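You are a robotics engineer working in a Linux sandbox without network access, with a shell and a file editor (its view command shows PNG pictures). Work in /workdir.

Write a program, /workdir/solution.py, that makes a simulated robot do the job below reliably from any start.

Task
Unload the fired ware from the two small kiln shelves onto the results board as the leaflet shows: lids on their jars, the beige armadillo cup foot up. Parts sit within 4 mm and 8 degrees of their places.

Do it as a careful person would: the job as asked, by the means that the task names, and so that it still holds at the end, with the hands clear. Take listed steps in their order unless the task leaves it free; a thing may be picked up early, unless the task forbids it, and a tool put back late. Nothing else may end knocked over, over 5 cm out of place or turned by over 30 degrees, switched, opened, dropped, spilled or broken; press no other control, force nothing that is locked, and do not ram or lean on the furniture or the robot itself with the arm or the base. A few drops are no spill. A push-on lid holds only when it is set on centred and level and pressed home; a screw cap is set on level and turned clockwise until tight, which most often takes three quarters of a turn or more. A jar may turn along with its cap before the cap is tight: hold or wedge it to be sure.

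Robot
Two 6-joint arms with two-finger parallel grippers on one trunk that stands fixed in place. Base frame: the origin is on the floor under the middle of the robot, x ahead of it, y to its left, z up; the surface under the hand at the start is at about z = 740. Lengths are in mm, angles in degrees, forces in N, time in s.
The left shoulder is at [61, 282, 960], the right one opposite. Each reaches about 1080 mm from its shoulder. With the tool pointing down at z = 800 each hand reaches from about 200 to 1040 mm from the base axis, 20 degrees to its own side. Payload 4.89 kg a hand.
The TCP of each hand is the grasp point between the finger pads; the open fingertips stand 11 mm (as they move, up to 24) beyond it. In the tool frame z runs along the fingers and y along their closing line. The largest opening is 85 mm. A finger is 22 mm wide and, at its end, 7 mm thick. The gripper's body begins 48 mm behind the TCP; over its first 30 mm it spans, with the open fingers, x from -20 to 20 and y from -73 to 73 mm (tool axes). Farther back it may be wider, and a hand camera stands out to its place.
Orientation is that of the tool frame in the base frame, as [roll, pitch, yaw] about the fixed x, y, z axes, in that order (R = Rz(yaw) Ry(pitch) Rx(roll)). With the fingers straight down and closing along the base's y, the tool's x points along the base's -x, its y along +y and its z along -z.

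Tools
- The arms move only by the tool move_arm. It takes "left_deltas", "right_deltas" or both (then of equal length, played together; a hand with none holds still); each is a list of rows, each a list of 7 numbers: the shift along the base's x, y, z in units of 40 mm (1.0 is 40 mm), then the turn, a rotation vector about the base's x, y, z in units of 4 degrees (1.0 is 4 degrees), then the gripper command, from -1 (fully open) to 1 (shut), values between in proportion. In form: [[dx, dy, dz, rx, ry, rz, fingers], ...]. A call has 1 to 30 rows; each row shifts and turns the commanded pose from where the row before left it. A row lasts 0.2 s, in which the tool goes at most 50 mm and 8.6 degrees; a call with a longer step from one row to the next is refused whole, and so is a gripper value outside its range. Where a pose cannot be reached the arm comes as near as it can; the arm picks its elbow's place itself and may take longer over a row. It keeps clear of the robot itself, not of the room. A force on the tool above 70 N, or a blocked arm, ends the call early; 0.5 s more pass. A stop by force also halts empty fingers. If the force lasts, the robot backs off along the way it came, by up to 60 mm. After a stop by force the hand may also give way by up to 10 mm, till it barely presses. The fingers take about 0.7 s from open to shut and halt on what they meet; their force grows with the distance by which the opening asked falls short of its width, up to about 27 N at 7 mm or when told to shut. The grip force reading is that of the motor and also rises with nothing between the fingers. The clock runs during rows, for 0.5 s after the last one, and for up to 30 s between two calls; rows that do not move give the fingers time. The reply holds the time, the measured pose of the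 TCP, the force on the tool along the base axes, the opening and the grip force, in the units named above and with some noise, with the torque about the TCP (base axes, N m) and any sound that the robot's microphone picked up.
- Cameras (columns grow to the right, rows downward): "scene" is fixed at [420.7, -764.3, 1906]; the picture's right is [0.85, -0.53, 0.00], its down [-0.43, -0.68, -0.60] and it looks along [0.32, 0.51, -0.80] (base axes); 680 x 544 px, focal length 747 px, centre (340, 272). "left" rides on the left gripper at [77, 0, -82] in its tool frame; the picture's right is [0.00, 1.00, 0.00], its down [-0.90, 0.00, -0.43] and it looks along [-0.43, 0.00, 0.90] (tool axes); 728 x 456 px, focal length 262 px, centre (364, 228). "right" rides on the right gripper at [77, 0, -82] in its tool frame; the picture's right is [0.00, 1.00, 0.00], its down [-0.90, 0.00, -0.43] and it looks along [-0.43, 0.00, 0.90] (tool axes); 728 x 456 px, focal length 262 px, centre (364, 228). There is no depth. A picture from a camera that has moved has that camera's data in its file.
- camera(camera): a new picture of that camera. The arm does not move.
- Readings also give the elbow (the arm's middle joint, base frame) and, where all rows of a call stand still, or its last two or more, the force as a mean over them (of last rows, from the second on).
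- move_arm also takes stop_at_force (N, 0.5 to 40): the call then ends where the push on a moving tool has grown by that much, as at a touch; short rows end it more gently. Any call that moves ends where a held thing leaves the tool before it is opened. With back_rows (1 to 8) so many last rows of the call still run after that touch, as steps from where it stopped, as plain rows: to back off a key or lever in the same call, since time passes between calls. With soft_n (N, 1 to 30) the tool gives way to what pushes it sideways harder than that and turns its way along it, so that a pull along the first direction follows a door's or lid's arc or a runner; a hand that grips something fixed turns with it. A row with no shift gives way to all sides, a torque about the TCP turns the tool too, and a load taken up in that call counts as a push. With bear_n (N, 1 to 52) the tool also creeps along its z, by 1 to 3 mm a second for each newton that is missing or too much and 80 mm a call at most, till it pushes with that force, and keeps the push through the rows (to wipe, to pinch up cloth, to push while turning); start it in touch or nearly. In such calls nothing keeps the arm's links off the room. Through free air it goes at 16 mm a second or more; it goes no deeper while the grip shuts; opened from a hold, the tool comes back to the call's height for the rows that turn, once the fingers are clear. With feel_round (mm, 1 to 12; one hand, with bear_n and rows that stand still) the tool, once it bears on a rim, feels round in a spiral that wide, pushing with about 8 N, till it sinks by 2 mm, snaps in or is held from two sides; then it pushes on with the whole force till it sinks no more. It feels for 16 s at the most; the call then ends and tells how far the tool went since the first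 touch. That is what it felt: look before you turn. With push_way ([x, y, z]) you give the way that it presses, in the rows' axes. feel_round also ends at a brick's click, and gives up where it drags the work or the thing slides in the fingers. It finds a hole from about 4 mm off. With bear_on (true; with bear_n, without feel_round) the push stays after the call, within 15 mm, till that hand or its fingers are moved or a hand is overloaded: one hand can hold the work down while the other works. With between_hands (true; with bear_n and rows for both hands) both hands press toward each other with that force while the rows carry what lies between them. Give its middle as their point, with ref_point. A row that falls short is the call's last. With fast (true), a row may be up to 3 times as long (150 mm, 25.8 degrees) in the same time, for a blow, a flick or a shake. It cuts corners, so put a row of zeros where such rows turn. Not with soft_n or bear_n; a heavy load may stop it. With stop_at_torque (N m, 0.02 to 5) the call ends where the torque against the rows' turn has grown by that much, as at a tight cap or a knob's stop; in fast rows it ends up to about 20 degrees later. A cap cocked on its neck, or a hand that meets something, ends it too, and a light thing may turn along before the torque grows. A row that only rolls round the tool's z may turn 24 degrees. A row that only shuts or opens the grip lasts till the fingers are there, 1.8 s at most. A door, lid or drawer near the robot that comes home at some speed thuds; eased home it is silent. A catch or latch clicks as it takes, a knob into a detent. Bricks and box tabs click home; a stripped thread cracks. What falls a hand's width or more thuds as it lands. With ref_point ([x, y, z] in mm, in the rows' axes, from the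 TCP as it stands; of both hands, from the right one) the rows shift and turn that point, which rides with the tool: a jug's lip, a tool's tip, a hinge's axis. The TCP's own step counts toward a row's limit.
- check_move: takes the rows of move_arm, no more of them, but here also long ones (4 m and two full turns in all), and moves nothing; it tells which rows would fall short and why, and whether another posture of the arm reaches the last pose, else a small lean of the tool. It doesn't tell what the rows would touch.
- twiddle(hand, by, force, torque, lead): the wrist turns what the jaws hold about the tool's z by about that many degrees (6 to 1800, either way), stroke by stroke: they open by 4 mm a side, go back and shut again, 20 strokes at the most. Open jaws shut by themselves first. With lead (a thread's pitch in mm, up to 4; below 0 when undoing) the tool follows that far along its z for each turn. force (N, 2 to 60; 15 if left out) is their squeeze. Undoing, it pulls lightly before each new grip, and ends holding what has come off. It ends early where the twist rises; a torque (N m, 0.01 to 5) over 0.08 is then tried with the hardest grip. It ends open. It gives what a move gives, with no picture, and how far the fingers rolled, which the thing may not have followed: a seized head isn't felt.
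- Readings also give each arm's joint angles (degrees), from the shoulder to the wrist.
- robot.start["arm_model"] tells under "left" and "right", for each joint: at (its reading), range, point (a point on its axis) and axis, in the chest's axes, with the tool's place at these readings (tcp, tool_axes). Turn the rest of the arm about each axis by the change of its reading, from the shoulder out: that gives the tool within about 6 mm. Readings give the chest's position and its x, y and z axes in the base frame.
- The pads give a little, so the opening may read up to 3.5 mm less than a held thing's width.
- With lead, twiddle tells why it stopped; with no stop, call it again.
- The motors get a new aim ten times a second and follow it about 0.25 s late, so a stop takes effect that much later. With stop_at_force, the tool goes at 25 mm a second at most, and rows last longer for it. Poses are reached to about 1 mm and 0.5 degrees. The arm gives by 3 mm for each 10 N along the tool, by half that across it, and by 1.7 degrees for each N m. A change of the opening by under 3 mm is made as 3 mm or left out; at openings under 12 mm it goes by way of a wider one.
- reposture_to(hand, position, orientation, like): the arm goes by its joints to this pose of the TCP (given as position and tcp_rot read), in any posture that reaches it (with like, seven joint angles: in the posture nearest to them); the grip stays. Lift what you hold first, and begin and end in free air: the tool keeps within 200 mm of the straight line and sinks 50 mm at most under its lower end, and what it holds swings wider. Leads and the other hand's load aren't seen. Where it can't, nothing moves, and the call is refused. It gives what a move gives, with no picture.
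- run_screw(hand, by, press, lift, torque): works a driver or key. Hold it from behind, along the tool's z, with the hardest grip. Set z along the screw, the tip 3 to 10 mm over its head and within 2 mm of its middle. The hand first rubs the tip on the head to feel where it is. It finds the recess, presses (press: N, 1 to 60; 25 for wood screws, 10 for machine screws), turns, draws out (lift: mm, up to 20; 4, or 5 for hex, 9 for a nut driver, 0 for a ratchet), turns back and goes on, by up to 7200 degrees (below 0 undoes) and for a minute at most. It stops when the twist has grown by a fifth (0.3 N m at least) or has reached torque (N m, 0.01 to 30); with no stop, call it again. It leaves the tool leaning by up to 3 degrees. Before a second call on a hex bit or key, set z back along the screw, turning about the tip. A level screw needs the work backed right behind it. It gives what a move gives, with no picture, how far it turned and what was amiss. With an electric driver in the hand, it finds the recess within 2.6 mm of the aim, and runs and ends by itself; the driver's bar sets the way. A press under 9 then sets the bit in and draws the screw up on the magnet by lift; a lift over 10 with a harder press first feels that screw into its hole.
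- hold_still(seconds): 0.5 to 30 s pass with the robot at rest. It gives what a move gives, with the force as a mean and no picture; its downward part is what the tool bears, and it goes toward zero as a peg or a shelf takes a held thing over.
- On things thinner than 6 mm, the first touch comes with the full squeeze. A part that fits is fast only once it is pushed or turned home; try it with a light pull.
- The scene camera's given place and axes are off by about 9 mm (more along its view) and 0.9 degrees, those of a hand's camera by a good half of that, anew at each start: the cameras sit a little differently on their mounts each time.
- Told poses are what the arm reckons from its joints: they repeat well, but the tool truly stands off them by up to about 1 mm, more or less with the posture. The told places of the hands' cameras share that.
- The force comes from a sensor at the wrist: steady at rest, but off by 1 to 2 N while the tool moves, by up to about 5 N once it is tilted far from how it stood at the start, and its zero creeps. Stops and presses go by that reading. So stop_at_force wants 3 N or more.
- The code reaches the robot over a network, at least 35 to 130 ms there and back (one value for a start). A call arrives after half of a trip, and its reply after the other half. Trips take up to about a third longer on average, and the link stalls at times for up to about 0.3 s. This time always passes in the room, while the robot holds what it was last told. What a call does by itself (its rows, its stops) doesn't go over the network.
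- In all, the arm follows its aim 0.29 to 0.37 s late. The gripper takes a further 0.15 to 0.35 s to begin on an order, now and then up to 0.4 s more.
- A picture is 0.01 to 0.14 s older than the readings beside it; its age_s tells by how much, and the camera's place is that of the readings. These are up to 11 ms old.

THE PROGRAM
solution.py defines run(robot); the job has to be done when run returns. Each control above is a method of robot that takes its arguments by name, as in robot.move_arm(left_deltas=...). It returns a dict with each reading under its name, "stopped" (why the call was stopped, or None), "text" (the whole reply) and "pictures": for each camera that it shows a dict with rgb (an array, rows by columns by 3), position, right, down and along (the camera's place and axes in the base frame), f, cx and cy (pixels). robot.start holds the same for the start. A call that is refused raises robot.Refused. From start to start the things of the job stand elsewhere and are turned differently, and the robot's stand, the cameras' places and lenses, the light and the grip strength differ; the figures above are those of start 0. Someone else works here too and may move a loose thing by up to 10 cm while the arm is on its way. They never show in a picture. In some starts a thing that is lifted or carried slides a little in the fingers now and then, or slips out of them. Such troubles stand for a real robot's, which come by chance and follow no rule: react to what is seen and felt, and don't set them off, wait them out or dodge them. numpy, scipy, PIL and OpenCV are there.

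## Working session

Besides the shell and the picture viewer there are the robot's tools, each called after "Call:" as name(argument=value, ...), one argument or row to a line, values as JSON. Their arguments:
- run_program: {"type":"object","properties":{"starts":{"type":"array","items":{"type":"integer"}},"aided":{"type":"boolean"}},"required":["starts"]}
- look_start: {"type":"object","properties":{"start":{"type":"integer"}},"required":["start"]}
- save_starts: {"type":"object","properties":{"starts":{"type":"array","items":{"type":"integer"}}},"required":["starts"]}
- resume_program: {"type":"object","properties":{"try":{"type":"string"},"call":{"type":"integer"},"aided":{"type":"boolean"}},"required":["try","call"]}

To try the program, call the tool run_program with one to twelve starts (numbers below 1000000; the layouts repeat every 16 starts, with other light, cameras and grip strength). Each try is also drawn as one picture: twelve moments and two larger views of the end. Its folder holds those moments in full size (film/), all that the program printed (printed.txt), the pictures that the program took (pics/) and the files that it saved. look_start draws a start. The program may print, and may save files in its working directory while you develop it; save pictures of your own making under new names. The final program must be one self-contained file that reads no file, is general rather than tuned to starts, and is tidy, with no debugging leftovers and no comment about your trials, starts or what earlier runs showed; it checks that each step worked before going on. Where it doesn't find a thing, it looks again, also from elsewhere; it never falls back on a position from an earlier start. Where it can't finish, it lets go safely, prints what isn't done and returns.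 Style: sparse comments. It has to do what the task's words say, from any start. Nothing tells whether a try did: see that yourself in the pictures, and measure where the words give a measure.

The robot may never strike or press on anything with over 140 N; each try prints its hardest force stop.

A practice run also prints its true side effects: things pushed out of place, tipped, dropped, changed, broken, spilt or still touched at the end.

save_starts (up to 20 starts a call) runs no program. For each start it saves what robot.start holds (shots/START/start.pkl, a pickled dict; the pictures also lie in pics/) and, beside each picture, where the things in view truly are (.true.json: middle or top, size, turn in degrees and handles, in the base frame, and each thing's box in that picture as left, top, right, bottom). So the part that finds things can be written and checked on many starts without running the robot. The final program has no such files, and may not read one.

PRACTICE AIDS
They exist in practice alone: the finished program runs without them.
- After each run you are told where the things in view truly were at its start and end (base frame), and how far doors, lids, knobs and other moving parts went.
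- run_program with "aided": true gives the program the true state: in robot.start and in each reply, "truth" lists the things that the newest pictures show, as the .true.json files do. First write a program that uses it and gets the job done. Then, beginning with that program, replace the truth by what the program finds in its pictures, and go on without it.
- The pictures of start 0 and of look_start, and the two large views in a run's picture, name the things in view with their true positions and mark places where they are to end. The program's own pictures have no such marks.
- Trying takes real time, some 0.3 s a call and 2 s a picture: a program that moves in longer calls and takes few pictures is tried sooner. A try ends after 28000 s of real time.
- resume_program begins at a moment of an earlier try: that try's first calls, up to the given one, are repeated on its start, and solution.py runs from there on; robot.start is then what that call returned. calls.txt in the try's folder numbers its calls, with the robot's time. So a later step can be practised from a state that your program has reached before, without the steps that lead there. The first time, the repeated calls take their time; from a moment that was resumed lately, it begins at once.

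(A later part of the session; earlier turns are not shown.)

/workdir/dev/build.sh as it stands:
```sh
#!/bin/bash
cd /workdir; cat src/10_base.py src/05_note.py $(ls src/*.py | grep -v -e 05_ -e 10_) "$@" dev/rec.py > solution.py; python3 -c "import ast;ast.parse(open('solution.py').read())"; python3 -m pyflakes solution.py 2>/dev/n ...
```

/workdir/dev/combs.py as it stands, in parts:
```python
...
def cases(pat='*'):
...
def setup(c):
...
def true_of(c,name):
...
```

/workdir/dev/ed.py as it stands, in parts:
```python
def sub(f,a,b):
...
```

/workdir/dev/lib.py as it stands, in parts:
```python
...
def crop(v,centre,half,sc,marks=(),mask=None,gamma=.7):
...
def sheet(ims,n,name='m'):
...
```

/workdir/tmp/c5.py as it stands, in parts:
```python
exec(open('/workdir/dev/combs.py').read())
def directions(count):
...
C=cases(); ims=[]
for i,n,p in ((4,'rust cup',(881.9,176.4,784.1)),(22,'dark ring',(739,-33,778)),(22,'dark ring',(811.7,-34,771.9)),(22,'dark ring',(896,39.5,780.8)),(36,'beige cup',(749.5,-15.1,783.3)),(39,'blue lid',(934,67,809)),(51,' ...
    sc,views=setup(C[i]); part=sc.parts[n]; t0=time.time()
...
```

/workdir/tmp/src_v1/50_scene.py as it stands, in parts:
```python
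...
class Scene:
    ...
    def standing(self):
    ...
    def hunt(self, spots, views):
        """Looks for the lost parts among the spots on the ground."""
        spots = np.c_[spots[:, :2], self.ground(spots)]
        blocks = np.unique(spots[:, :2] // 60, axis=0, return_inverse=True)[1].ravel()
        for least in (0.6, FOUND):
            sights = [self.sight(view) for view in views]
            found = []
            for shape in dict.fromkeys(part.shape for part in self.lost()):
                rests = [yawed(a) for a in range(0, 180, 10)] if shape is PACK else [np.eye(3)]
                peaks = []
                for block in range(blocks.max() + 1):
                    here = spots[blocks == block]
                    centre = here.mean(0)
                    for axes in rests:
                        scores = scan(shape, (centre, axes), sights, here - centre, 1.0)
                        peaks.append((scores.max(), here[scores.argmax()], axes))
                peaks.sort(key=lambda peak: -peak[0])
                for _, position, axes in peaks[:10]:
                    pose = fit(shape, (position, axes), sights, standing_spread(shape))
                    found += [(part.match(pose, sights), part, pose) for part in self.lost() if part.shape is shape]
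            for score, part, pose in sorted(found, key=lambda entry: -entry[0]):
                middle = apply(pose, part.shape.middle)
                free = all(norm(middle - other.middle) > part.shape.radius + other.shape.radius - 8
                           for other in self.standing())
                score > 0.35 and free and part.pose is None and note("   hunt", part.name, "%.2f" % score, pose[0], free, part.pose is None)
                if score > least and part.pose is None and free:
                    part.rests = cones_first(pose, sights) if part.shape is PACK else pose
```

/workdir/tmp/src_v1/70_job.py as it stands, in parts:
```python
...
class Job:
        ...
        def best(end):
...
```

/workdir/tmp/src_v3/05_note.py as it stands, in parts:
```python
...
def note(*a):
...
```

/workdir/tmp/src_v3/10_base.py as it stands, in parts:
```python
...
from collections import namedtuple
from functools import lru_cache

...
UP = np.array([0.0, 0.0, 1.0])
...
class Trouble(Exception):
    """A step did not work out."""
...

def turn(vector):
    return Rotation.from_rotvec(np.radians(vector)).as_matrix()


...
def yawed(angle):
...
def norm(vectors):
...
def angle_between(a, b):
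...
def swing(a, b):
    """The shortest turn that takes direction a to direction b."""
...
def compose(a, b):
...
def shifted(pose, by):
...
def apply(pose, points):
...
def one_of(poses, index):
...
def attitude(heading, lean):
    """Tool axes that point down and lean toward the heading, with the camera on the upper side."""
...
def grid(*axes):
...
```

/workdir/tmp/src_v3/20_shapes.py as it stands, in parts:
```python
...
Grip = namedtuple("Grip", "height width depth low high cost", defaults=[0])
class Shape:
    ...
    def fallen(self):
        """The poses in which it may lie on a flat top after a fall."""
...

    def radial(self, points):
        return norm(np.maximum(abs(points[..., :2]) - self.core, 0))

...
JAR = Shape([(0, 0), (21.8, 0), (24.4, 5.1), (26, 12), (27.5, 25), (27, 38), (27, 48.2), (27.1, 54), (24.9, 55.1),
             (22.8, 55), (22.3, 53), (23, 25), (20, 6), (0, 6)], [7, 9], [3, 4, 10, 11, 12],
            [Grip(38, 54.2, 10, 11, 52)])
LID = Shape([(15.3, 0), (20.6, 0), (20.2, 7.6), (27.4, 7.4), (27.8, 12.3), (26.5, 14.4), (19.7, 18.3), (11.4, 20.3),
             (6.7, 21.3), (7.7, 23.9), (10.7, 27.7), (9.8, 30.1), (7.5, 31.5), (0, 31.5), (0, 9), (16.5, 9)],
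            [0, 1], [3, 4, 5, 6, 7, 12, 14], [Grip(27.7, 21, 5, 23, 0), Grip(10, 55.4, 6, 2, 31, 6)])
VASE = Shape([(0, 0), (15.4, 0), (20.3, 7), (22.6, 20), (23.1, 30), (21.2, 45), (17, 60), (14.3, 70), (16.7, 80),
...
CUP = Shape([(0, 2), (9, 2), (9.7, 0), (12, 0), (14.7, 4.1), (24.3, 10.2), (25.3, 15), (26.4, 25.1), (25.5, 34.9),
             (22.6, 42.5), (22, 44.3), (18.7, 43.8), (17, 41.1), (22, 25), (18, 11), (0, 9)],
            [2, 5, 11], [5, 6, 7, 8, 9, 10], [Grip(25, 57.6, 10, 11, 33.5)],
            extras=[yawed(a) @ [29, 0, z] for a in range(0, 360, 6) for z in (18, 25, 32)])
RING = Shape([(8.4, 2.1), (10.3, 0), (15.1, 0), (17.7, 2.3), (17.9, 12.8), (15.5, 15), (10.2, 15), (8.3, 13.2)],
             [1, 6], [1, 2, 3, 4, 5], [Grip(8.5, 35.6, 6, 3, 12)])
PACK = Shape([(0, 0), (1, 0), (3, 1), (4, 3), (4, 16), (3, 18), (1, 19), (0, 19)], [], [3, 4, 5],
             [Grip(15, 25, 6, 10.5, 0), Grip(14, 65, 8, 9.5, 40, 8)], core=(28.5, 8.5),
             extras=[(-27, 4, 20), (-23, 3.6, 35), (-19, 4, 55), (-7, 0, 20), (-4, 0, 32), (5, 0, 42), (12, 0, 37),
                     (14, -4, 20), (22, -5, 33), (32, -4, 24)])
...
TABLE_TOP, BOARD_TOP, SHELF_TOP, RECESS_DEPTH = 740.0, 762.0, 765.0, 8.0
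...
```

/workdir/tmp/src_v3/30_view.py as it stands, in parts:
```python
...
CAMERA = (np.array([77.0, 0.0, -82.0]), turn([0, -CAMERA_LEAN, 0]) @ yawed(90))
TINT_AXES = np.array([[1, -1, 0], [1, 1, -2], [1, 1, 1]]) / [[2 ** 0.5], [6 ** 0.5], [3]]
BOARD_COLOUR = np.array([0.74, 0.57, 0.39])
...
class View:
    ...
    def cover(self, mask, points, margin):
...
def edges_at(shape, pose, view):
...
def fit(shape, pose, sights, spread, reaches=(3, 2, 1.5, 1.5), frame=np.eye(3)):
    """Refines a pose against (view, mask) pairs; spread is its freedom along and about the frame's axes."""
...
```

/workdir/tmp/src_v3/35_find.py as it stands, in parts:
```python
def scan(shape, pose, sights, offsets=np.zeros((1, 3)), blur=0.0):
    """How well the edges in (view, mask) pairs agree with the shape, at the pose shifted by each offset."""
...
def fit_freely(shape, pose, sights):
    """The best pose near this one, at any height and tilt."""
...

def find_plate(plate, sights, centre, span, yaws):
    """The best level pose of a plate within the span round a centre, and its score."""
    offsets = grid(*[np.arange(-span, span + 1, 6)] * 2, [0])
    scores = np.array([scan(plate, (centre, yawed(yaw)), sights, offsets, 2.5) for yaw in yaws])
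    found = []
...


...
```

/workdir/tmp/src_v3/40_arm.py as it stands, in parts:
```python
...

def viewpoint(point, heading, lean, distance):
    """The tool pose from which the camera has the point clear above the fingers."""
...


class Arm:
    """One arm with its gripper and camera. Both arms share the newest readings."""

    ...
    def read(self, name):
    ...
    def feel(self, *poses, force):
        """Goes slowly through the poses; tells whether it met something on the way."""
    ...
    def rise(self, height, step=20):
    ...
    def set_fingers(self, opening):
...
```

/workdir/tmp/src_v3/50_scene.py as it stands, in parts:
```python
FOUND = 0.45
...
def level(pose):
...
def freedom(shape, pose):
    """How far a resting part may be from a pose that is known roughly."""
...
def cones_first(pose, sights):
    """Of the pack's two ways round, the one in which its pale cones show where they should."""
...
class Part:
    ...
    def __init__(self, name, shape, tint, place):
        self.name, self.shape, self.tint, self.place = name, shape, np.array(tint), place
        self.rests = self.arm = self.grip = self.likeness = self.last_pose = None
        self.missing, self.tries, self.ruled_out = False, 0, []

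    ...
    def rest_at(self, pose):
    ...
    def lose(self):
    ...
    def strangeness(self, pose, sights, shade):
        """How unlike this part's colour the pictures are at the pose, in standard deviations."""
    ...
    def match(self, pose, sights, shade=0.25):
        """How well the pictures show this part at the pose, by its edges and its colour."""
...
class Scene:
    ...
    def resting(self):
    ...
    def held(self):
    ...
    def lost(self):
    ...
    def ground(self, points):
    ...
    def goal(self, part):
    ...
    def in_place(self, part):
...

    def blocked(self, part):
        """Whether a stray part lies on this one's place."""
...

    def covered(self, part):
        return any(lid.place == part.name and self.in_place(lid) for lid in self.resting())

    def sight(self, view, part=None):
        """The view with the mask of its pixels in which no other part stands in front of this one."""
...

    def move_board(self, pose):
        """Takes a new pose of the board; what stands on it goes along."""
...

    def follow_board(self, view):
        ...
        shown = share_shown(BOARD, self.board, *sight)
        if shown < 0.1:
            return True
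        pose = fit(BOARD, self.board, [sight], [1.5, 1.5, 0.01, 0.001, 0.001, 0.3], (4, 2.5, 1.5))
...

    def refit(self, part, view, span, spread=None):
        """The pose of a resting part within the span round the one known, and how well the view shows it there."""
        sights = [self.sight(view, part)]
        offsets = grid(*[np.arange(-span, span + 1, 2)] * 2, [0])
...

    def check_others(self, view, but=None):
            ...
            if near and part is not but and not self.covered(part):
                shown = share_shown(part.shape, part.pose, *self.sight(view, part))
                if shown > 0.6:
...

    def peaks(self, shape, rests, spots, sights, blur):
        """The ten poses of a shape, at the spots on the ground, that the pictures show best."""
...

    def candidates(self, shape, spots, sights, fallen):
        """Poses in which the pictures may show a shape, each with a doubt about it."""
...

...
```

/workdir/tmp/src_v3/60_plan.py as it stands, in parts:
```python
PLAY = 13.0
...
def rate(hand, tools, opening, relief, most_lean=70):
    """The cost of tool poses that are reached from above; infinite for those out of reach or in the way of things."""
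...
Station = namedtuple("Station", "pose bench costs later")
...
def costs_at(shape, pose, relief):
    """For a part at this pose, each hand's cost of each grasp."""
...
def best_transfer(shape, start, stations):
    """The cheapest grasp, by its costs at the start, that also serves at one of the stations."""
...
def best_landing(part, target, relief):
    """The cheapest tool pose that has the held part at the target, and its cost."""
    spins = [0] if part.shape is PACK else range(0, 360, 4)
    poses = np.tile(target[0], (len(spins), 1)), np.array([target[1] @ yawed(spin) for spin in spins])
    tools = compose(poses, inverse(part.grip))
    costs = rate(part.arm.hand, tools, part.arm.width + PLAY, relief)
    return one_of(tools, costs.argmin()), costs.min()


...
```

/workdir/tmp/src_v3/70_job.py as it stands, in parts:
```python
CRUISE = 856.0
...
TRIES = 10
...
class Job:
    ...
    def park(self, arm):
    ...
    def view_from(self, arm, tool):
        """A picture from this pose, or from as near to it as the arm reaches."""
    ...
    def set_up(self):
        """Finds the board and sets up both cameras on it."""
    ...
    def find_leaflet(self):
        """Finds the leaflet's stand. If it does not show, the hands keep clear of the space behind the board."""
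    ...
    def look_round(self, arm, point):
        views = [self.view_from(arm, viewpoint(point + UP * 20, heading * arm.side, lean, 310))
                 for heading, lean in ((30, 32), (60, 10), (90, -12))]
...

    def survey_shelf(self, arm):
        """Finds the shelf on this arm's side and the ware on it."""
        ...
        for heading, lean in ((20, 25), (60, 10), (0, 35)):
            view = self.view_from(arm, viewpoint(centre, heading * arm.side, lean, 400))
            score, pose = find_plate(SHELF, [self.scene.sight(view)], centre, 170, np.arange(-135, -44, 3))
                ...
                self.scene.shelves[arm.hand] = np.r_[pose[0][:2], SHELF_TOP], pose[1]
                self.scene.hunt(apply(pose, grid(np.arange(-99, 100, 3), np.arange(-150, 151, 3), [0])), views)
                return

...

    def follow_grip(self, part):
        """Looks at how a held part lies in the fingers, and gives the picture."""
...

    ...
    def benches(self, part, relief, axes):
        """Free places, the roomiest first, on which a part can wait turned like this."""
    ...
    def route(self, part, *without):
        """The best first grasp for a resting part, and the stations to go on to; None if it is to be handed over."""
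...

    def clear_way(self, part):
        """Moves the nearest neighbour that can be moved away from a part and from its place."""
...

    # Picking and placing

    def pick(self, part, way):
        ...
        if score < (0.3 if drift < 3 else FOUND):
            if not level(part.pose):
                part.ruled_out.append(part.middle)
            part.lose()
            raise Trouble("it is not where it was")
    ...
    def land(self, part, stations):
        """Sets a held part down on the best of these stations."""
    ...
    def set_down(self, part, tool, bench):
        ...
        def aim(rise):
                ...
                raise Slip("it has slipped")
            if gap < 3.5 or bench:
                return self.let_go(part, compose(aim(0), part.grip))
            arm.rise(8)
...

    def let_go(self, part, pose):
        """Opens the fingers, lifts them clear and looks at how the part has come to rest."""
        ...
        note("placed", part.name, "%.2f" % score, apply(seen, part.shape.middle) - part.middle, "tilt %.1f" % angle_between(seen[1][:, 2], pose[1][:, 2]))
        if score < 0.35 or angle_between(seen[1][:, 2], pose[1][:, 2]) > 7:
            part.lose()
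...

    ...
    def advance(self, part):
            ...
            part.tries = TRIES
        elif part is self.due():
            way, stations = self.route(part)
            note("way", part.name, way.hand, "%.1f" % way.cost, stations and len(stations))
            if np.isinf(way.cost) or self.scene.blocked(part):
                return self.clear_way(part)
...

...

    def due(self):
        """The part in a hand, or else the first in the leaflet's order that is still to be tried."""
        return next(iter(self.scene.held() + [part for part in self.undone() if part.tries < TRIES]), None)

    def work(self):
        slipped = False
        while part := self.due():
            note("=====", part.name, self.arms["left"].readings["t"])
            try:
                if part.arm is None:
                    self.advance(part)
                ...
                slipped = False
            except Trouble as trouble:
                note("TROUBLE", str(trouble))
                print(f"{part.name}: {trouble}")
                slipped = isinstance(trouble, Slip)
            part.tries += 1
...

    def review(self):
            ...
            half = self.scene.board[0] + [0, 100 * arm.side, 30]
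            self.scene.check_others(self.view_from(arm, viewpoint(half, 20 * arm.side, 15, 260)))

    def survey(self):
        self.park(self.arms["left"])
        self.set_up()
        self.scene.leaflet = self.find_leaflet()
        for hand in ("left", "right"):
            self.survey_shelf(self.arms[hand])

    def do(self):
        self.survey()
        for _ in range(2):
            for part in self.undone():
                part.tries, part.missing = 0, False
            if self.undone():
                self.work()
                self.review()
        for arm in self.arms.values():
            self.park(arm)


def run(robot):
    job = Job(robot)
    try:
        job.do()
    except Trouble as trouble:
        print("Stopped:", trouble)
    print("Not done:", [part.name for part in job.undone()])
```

View /workdir/tmp/m.png

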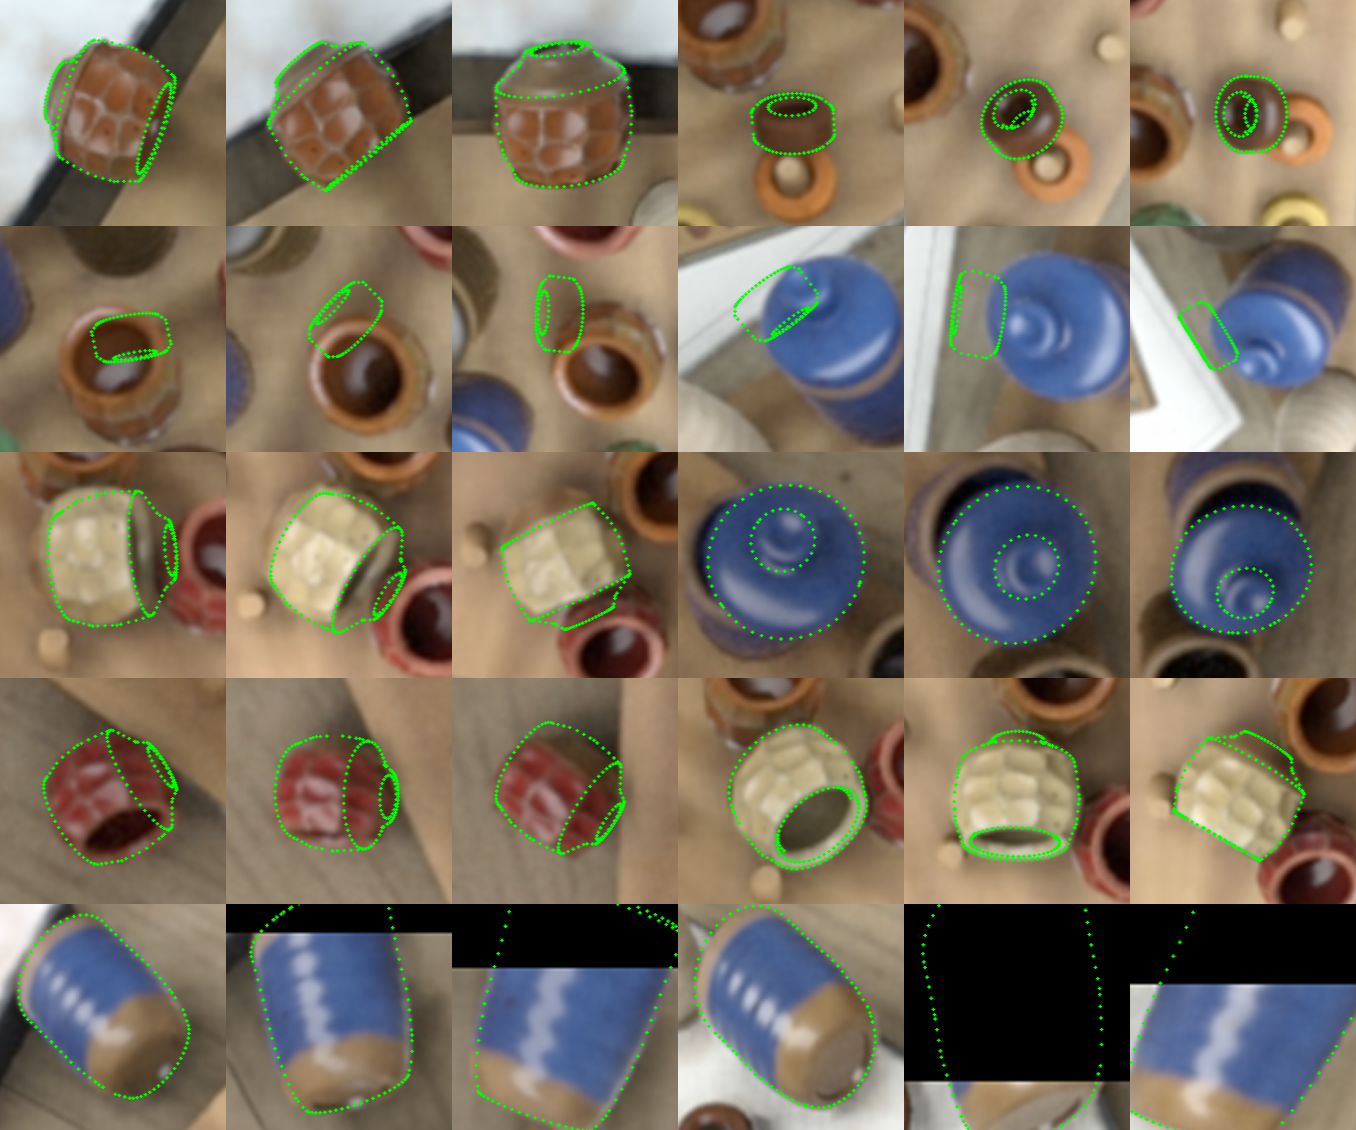

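```bash
cd /workdir && export OMP_NUM_THREADS=1; cat > tmp/c6.py <<'EOF'
exec(open('/workdir/dev/combs.py').read())
C=cases(); ims=[]
print([(round(angle_between(p[1][:,2],UP)),round(apply(p,CUP.middle)[2],1)) for p in CUP.fallen()[::24]])
for i,n in ((36,'beige cup'),(51,'red cup'),(54,'red cup')):
    sc,views=setup(C[i]); part=sc.parts[n]; sights=[sc.sight(v) for v in views]
    print([[ (t['centre'],t['tilt'],t['yaw']) for t in L if 'cup' in t['name'] and t['tilt']>5] for L in C[i]['truth']])
    t=true_of(C[i],n); res=[]
    for a in range(0,360,5):
        ax=yawed(a)@turn([0,66,0]); q=(np.array(t['centre'])-ax@CUP.middle,ax); off=grid(*[np.arange(-4,5,1.)]*3)
        s=scan(CUP,q,sights,off,1.0); res.append((s.max(),shifted(q,off[s.argmax()])))
    q=max(res,key=lambda r:r[0])[1]; q2=fit(CUP,q,sights,[2,2,2,4,4,4])
    print(i,part.match(q,sights,.5),part.match(q2,sights,.5),[scan(CUP,q2,[s])[0].round(2) for s in sights],part.strangeness(q2,sights,.5),apply(q2,CUP.middle),q2[1][:,2])
    for v,m in sights: ims.append(crop(v,t['centre'],42,3.6,[(edges_at(CUP,q2,v)[0],(0,255,0))],m))
sheet(ims,3)
EOF
python3 tmp/c6.py | sed 's/np.float64//g'
```

```text
[(180, (22.2)), (95, (26.6)), (84, (25.9)), (40, (24.7))]
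[[([745.0, -5.0, 787.0], 66, -133.0)], [([745.0, -5.0, 787.0], 66, -133.0)], [([745.0, -5.0, 787.0], 66, -133.0)]]
36 0.5447971798422288 0.5393397259193404 [(0.61), (0.6), (0.43)] 1.0944891363165643 [745.38  -5.41 785.12] [ 0.42 -0.82  0.39]
[[([726.0, 145.0, 765.0], 66, -21.0)], [([726.0, 145.0, 765.0], 66, -21.0)], [([726.0, 145.0, 765.0], 66, -21.0)]]
51 0.48265218670473775 0.48318517334444516 [(0.63), (0.46), (0.45)] 1.4469784951593767 [725.78 143.53 762.1 ] [-0.58 -0.72  0.39]
[[([726.0, 145.0, 765.0], 66, -21.0)], [([726.0, 145.0, 765.0], 66, -21.0)], [([726.0, 145.0, 765.0], 66, -21.0)]]
54 0.7015691382957991 0.6974025523002315 [(0.8), (0.75), (0.53)] 1.5483177246623268 [726.03 144.66 763.58] [-0.57 -0.73  0.38]
```

View /workdir/tmp/m.png

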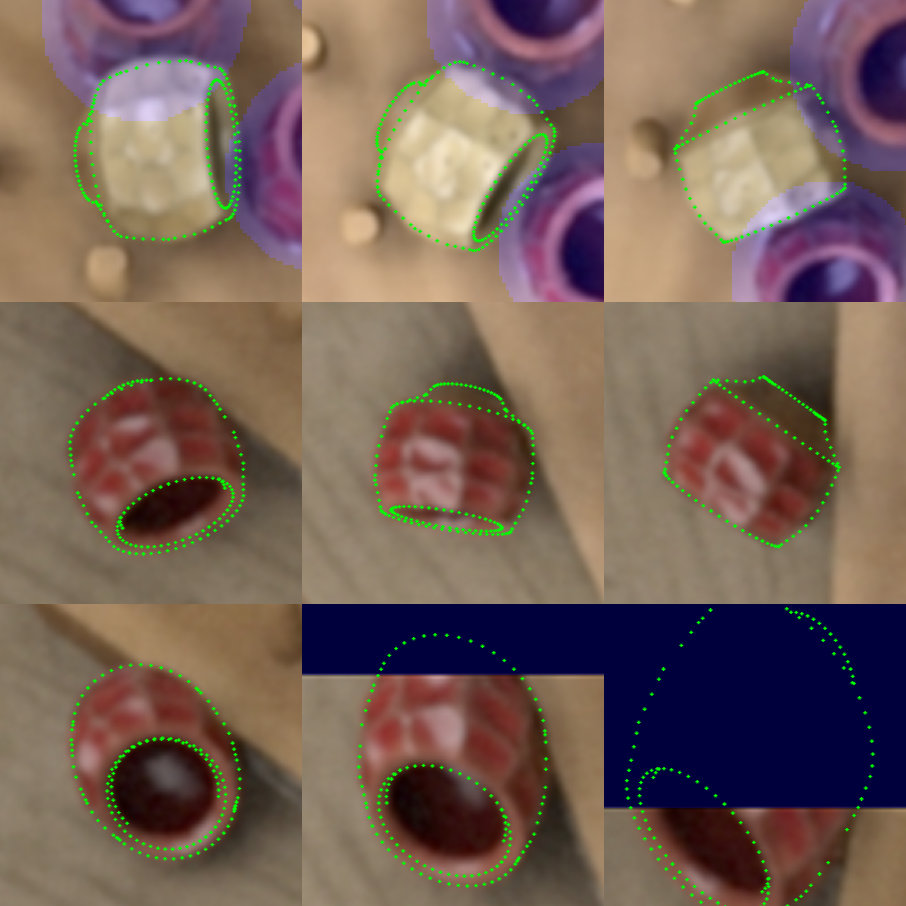

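```bash
cd /workdir && cat dev/ed.py; grep -h "^board [0-9]" runs/01[45]_*/notes.txt | awk '$2<0.55{print $2,$4}' | sort | head -30 | tr '\n' ';'; echo; grep -h "^placed" runs/01[45]_*/notes.txt | awk '{k=$2" "$3; if(!(k in m)||$4<m[k])m[k]=$4; s[k]+=$4;n[k]++} END{for(k in m)print k,m[k],s[k]/n[k]}' | sort -k3; grep -h "^pick" runs/014_*/notes.txt | awk '$4>0.2{k=$2" "$3; if(!(k in m)||$4<m[k])m[k]=$4; s[k]+=$4;n[k]++} END{for(k in m)print "pick",k,m[k],s[k]/n[k]}' | sort -k4 | head -5
```

```text
def sub(f,a,b):
    f='/workdir/src/'+f; s=open(f).read(); assert s.count(a)==1,(f,a,s.count(a)); open(f,'w').write(s.replace(a,b))
0.15 0.17;
rust cup -0.18 0.725417
beige cup 0.46 0.594231
amber lid 0.54 0.664167
black lid 0.55 0.761429
blue jar 0.56 0.702727
red cup 0.58 0.729231
amber jar 0.59 0.697
dark ring 0.61 0.688947
black jar 0.63 0.736842
green cup 0.64 0.7405
orange ring 0.65 0.6915
yellow ring 0.67 0.7265
teal vase 0.69 0.768889
white vase 0.70 0.769048
blue lid 0.71 0.775
cone pack 0.72 0.7505
cream ring 0.76 0.802
pick amber lid 0.57 0.721
pick amber jar 0.59 0.7525
pick cream ring 0.61 0.6625
pick white vase 0.61 0.68375
pick blue lid 0.66 0.736667
```

```bash
cd /workdir && for f in runs/01[45]_*/notes.txt; do sed '/=====/q' $f | grep "hunt" ; done | awk '{print $4,$2,$3}' | sort -n | head -12 | tr '\n' ';'; cat > tmp/e1.py <<'EOF'
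exec(open('/workdir/dev/ed.py').read())
import re
def cut(f,a,b,new):
    p='/workdir/src/'+f; s=open(p).read(); i=s.index(a); j=s.index(b,i) if b else len(s); open(p,'w').write(s[:i]+new+s[j:])

sub('20_shapes.py','Grip(27.7, 21, 5, 23, 0)','Grip(27.7, 21, 6, 21, 0)')
sub('20_shapes.py','''    def radial(self, points):''','''    def attitudes(self):
        """Axes spread over all the ways in which it may be turned."""
        if self.core.any():
            return [yawed(yaw) @ turn([roll, 0, 0]) for yaw, roll in grid(range(0, 360, 15), range(-135, 181, 45))]
        return [yawed(137.5 * k) @ turn([0, np.degrees(np.arccos(1 - (k + 0.5) / 110)), 0]) for k in range(220)]

    def radial(self, points):''')
sub('35_find.py','''def find_plate(''','''def fit_anyhow(shape, middle, sights):
    """The poses round this middle, turned in any way, that the pictures show best."""
    for attitudes, step, blur in ((shape.attitudes()[::3], 4, 3.0), (shape.attitudes(), 2, 2.0)):
        offsets, starts = step * grid(*[np.arange(-4, 5)] * 3), []
        offsets = offsets[norm(offsets) < 5 * step]
        for axes in attitudes:
            pose = middle - axes @ shape.middle, axes
            scores = scan(shape, pose, sights, offsets, blur)
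            starts.append((scores.max(), shifted(pose, offsets[scores.argmax()])))
        poses = [fit(shape, pose, sights, [4, 4, 4, 10, 10, 10], (6, 4, 3, 2, 2))
                 for _, pose in sorted(starts, key=lambda start: -start[0])[:16]]
        poses.sort(key=lambda pose: -scan(shape, pose, sights)[0])
        middle = apply(poses[0], shape.middle)
    return poses[:8]


def find_plate(''')
cut('40_arm.py','def viewpoint(','class Arm:','''def viewpoint(point, axes, distance):
    """The tool pose with these axes from which the camera has the point clear above the fingers."""
    return point - axes @ (CAMERA[0] + distance * SIGHT), axes


''')
sub('30_view.py','TINT_AXES = ','SIGHT = CAMERA[1] @ turn([16, 0, 0]) @ UP\nTINT_AXES = ')
sub('70_job.py','viewpoint(point + UP * 20, heading * arm.side, lean, 310)','viewpoint(point + UP * 20, attitude(heading * arm.side, lean), 310)')
sub('70_job.py','viewpoint(centre, heading * arm.side, lean, 400)','viewpoint(centre, attitude(heading * arm.side, lean), 400)')
sub('70_job.py','viewpoint(half, 20 * arm.side, 15, 260)','viewpoint(half, attitude(20 * arm.side, 15), 260)')

sub('50_scene.py','''self.rests = self.arm = self.grip = self.likeness = self.last_pose = None
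        self.missing, self.tries, self.ruled_out = False, 0, []''','''self.rests = self.arm = self.grip = self.likeness = self.last_pose = self.waits_for = None
        self.missing, self.tries = False, 0''')
cut('50_scene.py','    def blocked(self','    def covered(','''    def strays_on(self, part):
        """The other parts that lie on this one's place."""
        outline = cKDTree(apply(self.goal(part), part.shape.cloud)[:, :2])
        return [other for other in self.resting() if other is not part and not self.in_place(other)
                and outline.query(apply(other.pose, other.shape.hull)[:, :2])[0].min() < 4]

''')
cut('50_scene.py','    def sight(self','    def move_board(','''    def sight(self, view, point=None):
        """The view with the mask of its pixels in which no part stands in front of this point."""
        mask = view.free.copy()
        depth = np.inf if point is None else norm(point - view.eye) - 1
        for part in self.resting() + self.held():
            if norm(part.middle - view.eye) < depth and (part.middle - view.eye) @ view.axes[:, 2] > 45:
                view.cover(mask, apply(part.pose, part.shape.hull), 3)
        return view, mask

''')
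sub('50_scene.py','sights = [self.sight(view, part)]','sights = [self.sight(view, part.middle)]')
sub('50_scene.py','*self.sight(view, part))','*self.sight(view, part.middle))')
sub('50_scene.py','''        if shown < 0.1:
            return True''','''        if shown < 0.2:
            return True''')
cut('50_scene.py','    def candidates(',None,'''    def standing(self, shape, spots, sights):
        """Poses in which the pictures may show a shape standing at one of the spots."""
        rests = [(np.zeros(3), yawed(a)) for a in range(0, 180 if shape is PACK else 1, 10)]
        return [fit(shape, pose, sights, freedom(shape, pose)) for pose in self.peaks(shape, rests, spots, sights, 1.0)]

    def vacant(self, part, middle):
        return all(norm(middle - other.middle) > 22 for other in self.resting())

    def take_best(self, found, sights, least):
        """Gives lost parts their best poses from a list of (score, part, pose)."""
        for score, part, pose in sorted(found, key=lambda entry: -entry[0]):
            middle = apply(pose, part.shape.middle)
            free = part.pose is None and all(norm(middle - other.middle) > 22 for other in self.resting())
            note("   hunt", part.name, "%.2f" % score, middle, pose[1][:, 2]) if score > 0.4 and free else None
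            if score > least and free:
                if part.shape is RING and pose[1][:, 2] @ [-0.3, 0, 1] < 0:
                    pose = compose(pose, (UP * RING.height, turn([180, 0, 0])))
                part.rest_at(cones_first(pose, sights) if part.shape is PACK and pose[1][2, 2] > 0.9 else pose)

    def hunt(self, spots, views, least):
        """Looks for lost parts that stand at the spots."""
        spots, sights = np.c_[spots[:, :2], self.ground(spots)], [self.sight(view) for view in views]
        poses = {shape: self.standing(shape, spots, sights) for shape in dict.fromkeys(part.shape for part in self.lost())}
        self.take_best([(part.match(pose, sights), part, pose) for part in self.lost() for pose in poses[part.shape]],
                       sights, least)

    def expected(self, part):
        """Poses at which a lost part is likely to be."""
        poses = [] if part.last_pose is None or part.last_pose[0][2] > SHELF_TOP + 50 else [part.last_pose]
        if part.shape is not LID or self.parts[part.place].rests is not None:
            poses.append(self.goal(part))
        return poses

    def leads(self, part, spots, views):
        """Middles at which the pictures may show a lost part, on the ground or on another part; the likeliest first."""
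        shape, spots, sights = part.shape, np.c_[spots[:, :2], self.ground(spots)], [self.sight(view) for view in views]
        starts = self.standing(shape, spots, sights)[:4] + self.peaks(shape, shape.fallen(), spots[::4], sights, 2.0)
        starts = [(pose, sights, 0) for pose in starts]
        raised = [(other.pose[0] + UP * (other.shape.height - 3), np.eye(3)) for other in self.resting()
                  if shape in (LID, RING) and other.shape in (JAR, CUP) and not self.covered(other)]
        for pose, bonus in [(pose, 0.1) for pose in self.expected(part)] + [(pose, 0) for pose in raised]:
            if norm(spots[:, :2] - pose[0][:2]).min() < 10:
                starts.append((pose, [self.sight(view, apply(pose, shape.middle)) for view in views], bonus))
        leads = []
        for pose, sights, bonus in starts:
            pose = fit_freely(shape, pose, sights)
            middle = apply(pose, shape.middle)
            leads.append((part.match(pose, sights, 0.5) + bonus - 0.0005 * norm((middle - spots.mean(0))[:2]), middle))
        leads.sort(key=lambda lead: -lead[0])
        note("leads", [("%.2f" % score, middle.round().tolist()) for score, middle in leads[:5]])
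        return [middle for score, middle in leads if score > 0.25]

    def identify(self, part, middle, views):
        """Tells from close views whether this or a like part lies near the middle, and how."""
        shape, sights = part.shape, [self.sight(view, middle) for view in views]
        free = fit_anyhow(shape, middle, sights)
        likely = [pose for pose in self.expected(part) if norm(apply(pose, shape.middle) - middle) < 20]
        for position, axes in free:
            if abs(axes[2, 2]) > 0.97:
                height = self.ground(position[None])[0] + shape.height * (axes[2, 2] < 0)
                likely.append((np.r_[position[:2], height], turn(swing(axes[:, 2], UP * axes[2, 2])) @ axes))
        options = [(pose, 0) for pose in free] + [(fit(shape, pose, sights, freedom(shape, pose)), 0.05) for pose in likely]
        self.take_best([(other.match(pose, sights, 0.5) + bonus, other, pose) for pose, bonus in options
                        for other in self.lost() if other.shape is shape], sights, 0.5)
''')
cut('50_scene.py','    def vacant(','    def take_best(','')
sub('60_plan.py','range(0, 360, 4)','range(0, 360, 3)')
sub('60_plan.py','costs = rate(part.arm.hand, tools, part.arm.width + PLAY, relief)','costs = rate(part.arm.hand, tools, part.arm.width + PLAY, relief, 74)')

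cut('70_job.py','                self.scene.hunt(apply(pose, grid','    def follow_grip(','''                for least in (0.6, FOUND):
                    self.scene.hunt(apply(pose, grid(np.arange(-99, 100, 3), np.arange(-150, 151, 3), [0])), views, least)
                return

    def look_closely(self, arm, point):
        """Pictures of a point from as many sides as the hand can get to."""
        relief, views = self.scene.relief(), []
        for heading in range(0, 360, 90):
            line = attitude(heading * arm.side, 32)[:, 2]
            tools = viewpoint(point, turn(np.outer(range(0, 360, 10), line)) @ turn(swing(SIGHT, line)), 240)
            tools = shifted(tools, UP * np.maximum(CRUISE + 35 - tools[0][:, 2:], 0))
            costs = rate(arm.hand, tools, arm.opening, relief)
            if costs.min() < np.inf:
                views.append(self.view_from(arm, one_of(tools, costs.argmin())))
        return views

    def comb(self, part, place, tried):
        """Looks round a place for a lost part, and then closely at what might be it."""
        arm = self.arms["left" if place[1] > self.scene.board[0][1] / 2 else "right"]
        place, spots = np.r_[place[:2], SHELF_TOP], grid(*[np.arange(-168, 169, 3)] * 2, [0])
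        views, spots = self.look_round(arm, place), place + spots[norm(spots) < 170]
        self.scene.hunt(spots, views, 0.68)
        enough = len(tried) + 3
        for middle in self.scene.leads(part, spots, views) if part.pose is None else []:
            if part.pose is None and len(tried) < enough and all(norm(middle - other) > 20 for other in tried):
                tried.append(middle)
                note("inspect", middle)
                close = self.look_closely(arm, middle)
                self.scene.identify(part, middle, close + views[:max(0, 3 - len(close))])

    def search(self, part):
        """Looks for a lost part round where it last was, and then on the shelves and all over the table."""
        note("SEARCH", part.name, part.last_pose and part.last_pose[0])
        for hand, arm in self.arms.items():
            if hand not in self.scene.shelves:
                self.survey_shelf(arm)
        shelves, tried = [pose[0] for pose in self.scene.shelves.values()], []
        places = shelves + list(grid([930, 700], self.scene.board[0][1] + np.arange(-480, 481, 240), [SHELF_TOP]))
        if part.last_pose is not None:
            places = sorted(places + [part.last_pose[0]], key=lambda place: norm((place - part.last_pose[0])[:2]))
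        for place in places:
            if part.pose is None:
                self.comb(part, place, tried)
        part.missing = part.pose is None

''')
cut('70_job.py','    def clear_way(','    # Picking and placing','''    def move_away(self, other, part):
        """Moves another part onto a bench far from this one and its place, if it can be grasped."""
        relief, places = self.scene.relief(other), np.array([part.middle, self.scene.goal(part)[0]])
        stations = [Station(pose, True, costs_at(other.shape, pose, relief), 0.0)
                    for pose in self.benches(other, relief, other.pose[1]) if norm(places - pose[0]).min() > 135]
        way = best_transfer(other.shape, costs_at(other.shape, other.pose, relief), stations)
        if way.cost < np.inf:
            note("CLEAR", other.name)
            other.waits_for, part.waits_for = part, None
            self.pick(other, way)
            self.land(other, stations)
        return way.cost < np.inf

    def clear_way(self, part):
        """Moves away a neighbour that keeps the hands from a part or from its place."""
        places = np.array([part.middle, self.scene.goal(part)[0]])
        distances = {other: norm(places[:1 if self.scene.in_place(other) else 2] - other.middle).min()
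                     for other in self.scene.resting() if other is not part and other.name != part.place}
        near = sorted((other for other in distances if distances[other] < 130),
                      key=lambda other: distances[other] - other.shape.height / 2 + 40 * self.scene.in_place(other))
        if self.route(part, *near)[0].cost < np.inf:
            loose = [other for other in near if not self.scene.covered(other)]
            decisive = (other for other in loose if self.route(part, other)[0].cost < np.inf)
            if any(self.move_away(other, part) for other in decisive) or any(self.move_away(other, part) for other in loose):
                return
        part.tries = TRIES
        raise Trouble("there is no room to grasp it")

''')
sub('70_job.py','''            if not level(part.pose):
                part.ruled_out.append(part.middle)
''','')
sub('70_job.py','''        elif part is self.due():
            way, stations = self.route(part)
            note("way", part.name, way.hand, "%.1f" % way.cost, stations and len(stations))
            if np.isinf(way.cost) or self.scene.blocked(part):''','''        elif strays := self.scene.strays_on(part):
            if not self.move_away(strays[0], part):
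                part.waits_for, strays[0].waits_for = strays[0], None
        elif part is self.due():
            way, stations = self.route(part)
            note("way", part.name, way.hand, "%.1f" % way.cost, stations and len(stations))
            if np.isinf(way.cost):''')
cut('70_job.py','    def due(self','    def work(','''    def due(self):
        """The part in a hand, or else the first in the leaflet's order still to be tried, or the one it waits for."""
        open_parts = [part for part in self.undone() if part.tries < TRIES]
        part = next(iter(self.scene.held() + open_parts), None)
        for _ in open_parts:
            if part.arm is None and part.waits_for in open_parts:
                part = part.waits_for
        return part

''')
sub('70_job.py','''            if gap < 3.5 or bench:
                return self.let_go(part, compose(aim(0), part.grip))''','''            if gap < 3.5 or bench:
                return self.let_go(part, compose(aim(0), part.grip), sure=abs(gap) < 4.5)''')
sub('70_job.py','def let_go(self, part, pose):','def let_go(self, part, pose, sure):')
sub('70_job.py','if score < 0.35 or angle_between','if not sure or score < 0.35 or angle_between')
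cut('70_job.py','    def survey(self',None,'''    def survey(self):
        for attempts_left in (2, 1, 0):
            try:
                self.park(self.arms["left"])
                self.set_up()
                self.scene.leaflet = self.find_leaflet()
                for arm in self.arms.values():
                    self.survey_shelf(arm)
                return
            except FAULTS as fault:
                note("TROUBLE", repr(fault))
                if not attempts_left:
                    raise
                print(f"Looking again: {fault}")

    def do(self):
        self.survey()
        for _ in range(3):
            for part in self.undone():
                part.tries, part.missing, part.waits_for = 0, False, None
            if self.undone():
                self.work()
                self.review()

    def withdraw(self, arm):
        """Lowers what the hand still holds till it is borne, lets go, and takes the hand clear."""
        for part in self.scene.held():
            if part.arm is arm:
                arm.feel(shifted(arm.aim, UP * (TABLE_TOP - 5 - apply(part.pose, part.shape.hull)[:, 2].min())), force=4)
                arm.set_fingers(arm.width + PLAY)
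                part.lose()
                arm.rise(55)
        self.park(arm)


def run(robot):
    job = Job(robot)
    for step in (job.do, *(partial(job.withdraw, arm) for arm in job.arms.values())):
        try:
            step()
        except FAULTS as fault:
            note("TROUBLE", __import__("traceback").format_exc())
            print(f"Stopped: {fault}")
    undone = [part.name for part in job.undone()]
    print("Not done: " + ", ".join(undone) if undone else "All the ware is in its place.")
''')
sub('70_job.py','''            except Trouble as trouble:
                note("TROUBLE", str(trouble))
                print(f"{part.name}: {trouble}")
                slipped = isinstance(trouble, Slip)''','''            except FAULTS as fault:
                note("TROUBLE", str(fault) if isinstance(fault, Trouble) else __import__("traceback").format_exc())
                print(f"{part.name}: {fault}")
                slipped = isinstance(fault, Slip)''')
sub('10_base.py','import lru_cache','import lru_cache, partial')
sub('10_base.py','''def turn(vector):''','''FAULTS = (Trouble, ValueError, IndexError, cv2.error)


def turn(vector):''')
EOF
python3 tmp/e1.py && dev/build.sh
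```

```text
0.39 cream ring;0.56 white vase;0.56 white vase;0.60 cream ring;0.60 cream ring;0.60 white vase;0.60 white vase;0.61 cream ring;0.61 cream ring;0.61 white vase;0.61 white vase;0.62 cream ring;1691 solution.py
```

```bash
cd /workdir && export OMP_NUM_THREADS=1; cat > tmp/c7.py <<'EOF'
exec(open('/workdir/dev/combs.py').read())
C=cases(); LOG=[]
def note(*a): LOG.append(a)
for i in map(int,sys.argv[1:]):
    c=C[i]; sc,views=setup(c)
    for n in c['found']:
        part=sc.parts[n]; t=true_of(c,n); t0=time.time()
        sc.hunt(c['spots'],views,0.68); how='direct'; tried=[]; LOG.clear()
        if part.pose is None:
            for m in sc.leads(part,c['spots'],views):
                if part.pose is None and len(tried)<3 and all(norm(m-o)>20 for o in tried):
                    tried.append(m); sc.identify(part,m,views); how='lead %d'%len(tried)
        print(i,n,t and (t['centre'],t['tilt']),'->',how,part.pose and (part.middle.round().tolist(),round(angle_between(part.pose[1][:,2],UP))),[a[2] for a in LOG if 'hunt' in a[0]][:1],'%.0fs'%(time.time()-t0),flush=True)
EOF
(python3 tmp/c7.py 4 18 19 20 22 23 26 28 31 33 6 7 > tmp/o1.txt 2>&1 &  python3 tmp/c7.py 36 39 50 51 54 56 66 68 17 41 42 > tmp/o2.txt 2>&1; wait); cat tmp/o1.txt tmp/o2.txt
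```

```text
4 rust cup ([880.0, 179.0, 787.0], 92) -> lead 1 ([860.0, 0.0, 744.0], 13) ['0.53'] 15s
18 amber lid ([703.0, 297.0, 782.0], 136) -> lead 1 ([703.0, 297.0, 782.0], 136) ['0.75'] 13s
19 amber lid ([957.0, -43.0, 765.0], 39) -> lead 1 ([957.0, -42.0, 765.0], 37) ['0.78'] 14s
20 beige cup ([983.0, -427.0, 787.0], 180) -> lead 1 ([982.0, -427.0, 787.0], 180) ['0.83'] 14s
22 dark ring None -> lead 1 ([736.0, -31.0, 777.0], 46) ['0.63'] 8s
23 blue jar ([909.0, 128.0, 789.0], 26) -> lead 1 ([909.0, 127.0, 790.0], 27) ['0.82'] 13s
26 blue jar ([930.0, 230.0, 766.0], 88) -> lead 1 ([930.0, 231.0, 768.0], 97) ['0.61'] 13s
28 black jar ([882.0, -8.0, 785.0], 60) -> lead 1 ([882.0, -7.0, 786.0], 62) ['0.59'] 13s
31 blue jar ([1039.0, 384.0, 791.0], 88) -> lead 1 ([1041.0, 389.0, 788.0], 100) ['0.76'] 14s
33 cone pack None -> direct ([722.0, -249.0, 774.0], 0) [] 4s
6 rust cup ([880.0, 179.0, 787.0], 92) -> lead 1 None [] 14s
7 rust cup ([880.0, 179.0, 787.0], 92) -> lead 1 ([860.0, 2.0, 741.0], 15) ['0.51'] 15s
36 beige cup ([745.0, -5.0, 787.0], 66) -> lead 2 ([746.0, -5.0, 787.0], 66) ['0.43'] 18s
39 blue lid ([931.0, 69.0, 824.0], 0) -> lead 1 ([931.0, 69.0, 825.0], 5) ['0.68'] 13s
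50 blue lid ([931.0, 69.0, 824.0], 0) -> lead 1 ([931.0, 70.0, 825.0], 4) ['0.71'] 14s
50 green cup ([802.0, -155.0, 787.0], 43) -> lead 1 ([801.0, -156.0, 786.0], 44) ['0.72'] 15s
51 blue lid ([931.0, 69.0, 824.0], 0) -> lead 1 ([931.0, 68.0, 825.0], 5) ['0.68'] 14s
51 red cup ([726.0, 145.0, 765.0], 66) -> lead 1 None ['0.48'] 14s
54 blue lid ([931.0, 69.0, 824.0], 0) -> direct None [] 9s
54 red cup ([726.0, 145.0, 765.0], 66) -> lead 1 ([727.0, 148.0, 761.0], 71) ['0.71'] 16s
56 teal vase ([886.0, -486.0, 787.0], 97) -> lead 1 ([885.0, -488.0, 785.0], 95) ['0.76'] 13s
66 beige cup ([721.0, -19.0, 787.0], 66) -> lead 1 ([721.0, -20.0, 786.0], 65) ['0.64'] 14s
68 black jar ([1075.0, -326.0, 767.0], 180) -> lead 1 ([1075.0, -325.0, 768.0], 180) ['0.61'] 12s
17 dark ring None -> direct ([734.0, -54.0, 769.0], 0) [] 0s
41 blue lid ([931.0, 69.0, 824.0], 0) -> lead 1 ([931.0, 68.0, 827.0], 7) ['0.63'] 12s
42 blue lid ([931.0, 69.0, 824.0], 0) -> direct None [] 7s
```

```bash
cd /workdir && export OMP_NUM_THREADS=1; cat > tmp/e2.py <<'EOF'
exec(open('/workdir/dev/ed.py').read())
sub('50_scene.py','''    def take_best(''','''    def credit(self, part, pose, sights):
        """How well the pictures show a part at a pose, less a penalty for lying deeper than anything can."""
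        skin = apply(pose, part.shape.hull)
        sunk = (self.ground(skin) - skin[:, 2]).max() - RECESS_DEPTH - 2
        return part.match(pose, sights, 0.5) - 0.02 * max(0, sunk)

    def take_best(''')
sub('50_scene.py','leads.append((part.match(pose, sights, 0.5) + bonus','leads.append((self.credit(part, pose, sights) + bonus')
sub('50_scene.py','[(other.match(pose, sights, 0.5) + bonus, other, pose)','[(self.credit(other, pose, sights) + bonus, other, pose)')
EOF
python3 tmp/e2.py; python3 tmp/c7.py 4 5 6 7 8 9 > tmp/o1.txt 2>&1 &
cat > tmp/c8.py <<'EOF'
exec(open('/workdir/dev/combs.py').read())
def note(*a): pass
# score of each part at its own empty place, and in place, in the far views
res={}
for c in cases():
    sc,views=setup(c)
    for p in sc.parts.values():
        if p.shape is LID and (sc.parts[p.place].rests is None or not sc.in_place(sc.parts[p.place])): continue
        g=sc.goal(p); m=apply(g,p.shape.middle)
        if norm(m[:2]-c['spots'].mean(0)[:2])>110 or p.rests is None: continue
        S=[sc.sight(v,m) for v in views]; q=fit(p.shape,g,S,freedom(p.shape,g))
        res.setdefault(p.name,([],[]))[int(sc.in_place(p))].append(round(float(sc.credit(p,q,S)),2))
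for n,(a,b) in res.items(): print(n,'empty',sorted(a)[::-1][:4],'there',sorted(b)[:4])
EOF
python3 tmp/c8.py; wait; cat tmp/o1.txt
```

```text
white vase empty [0.04, 0.03, 0.02, 0.01] there [0.81, 0.82, 0.83]
green cup empty [-0.2, -0.21, -0.26, -0.27] there [0.77, 0.78, 0.79, 0.8]
cream ring empty [0.04, 0.04, 0.01, -0.01] there [0.83, 0.84]
blue jar empty [] there [0.05, 0.07, 0.11, 0.37]
black jar empty [] there [-0.02, 0.05, 0.06, 0.09]
amber jar empty [0.17, 0.13] there [0.32, 0.35, 0.36, 0.72]
blue lid empty [0.21, 0.21] there [0.7, 0.74, 0.77]
black lid empty [0.35, 0.34] there [0.57, 0.58, 0.59, 0.61]
amber lid empty [0.17] there [0.63, 0.63, 0.7]
red cup empty [-0.01, -0.02, -0.04, -0.05] there [0.65, 0.66, 0.73, 0.75]
orange ring empty [0.13, 0.12, 0.11, 0.08] there [0.53, 0.7]
dark ring empty [0.04, 0.03, 0.01, -0.02] there []
teal vase empty [-0.31, -0.37] there [0.82, 0.85]
rust cup empty [0.14, 0.14, 0.14, 0.14] there [0.57, 0.62, 0.66, 0.68]
beige cup empty [0.24, 0.23] there [0.69]
cone pack empty [0.65, 0.61] there []
yellow ring empty [0.12, 0.12, 0.07, 0.05] there []
4 rust cup ([880.0, 179.0, 787.0], 92) -> lead 1 ([880.0, 178.0, 786.0], 90) ['0.58'] 14s
5 rust cup ([880.0, 179.0, 787.0], 92) -> lead 1 None [] 15s
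6 rust cup ([880.0, 179.0, 787.0], 92) -> direct None [] 11s
7 rust cup ([880.0, 179.0, 787.0], 92) -> lead 1 None [] 15s
8 rust cup ([880.0, 179.0, 787.0], 92) -> lead 1 None [] 15s
9 rust cup ([880.0, 179.0, 787.0], 92) -> direct None [] 10s
```

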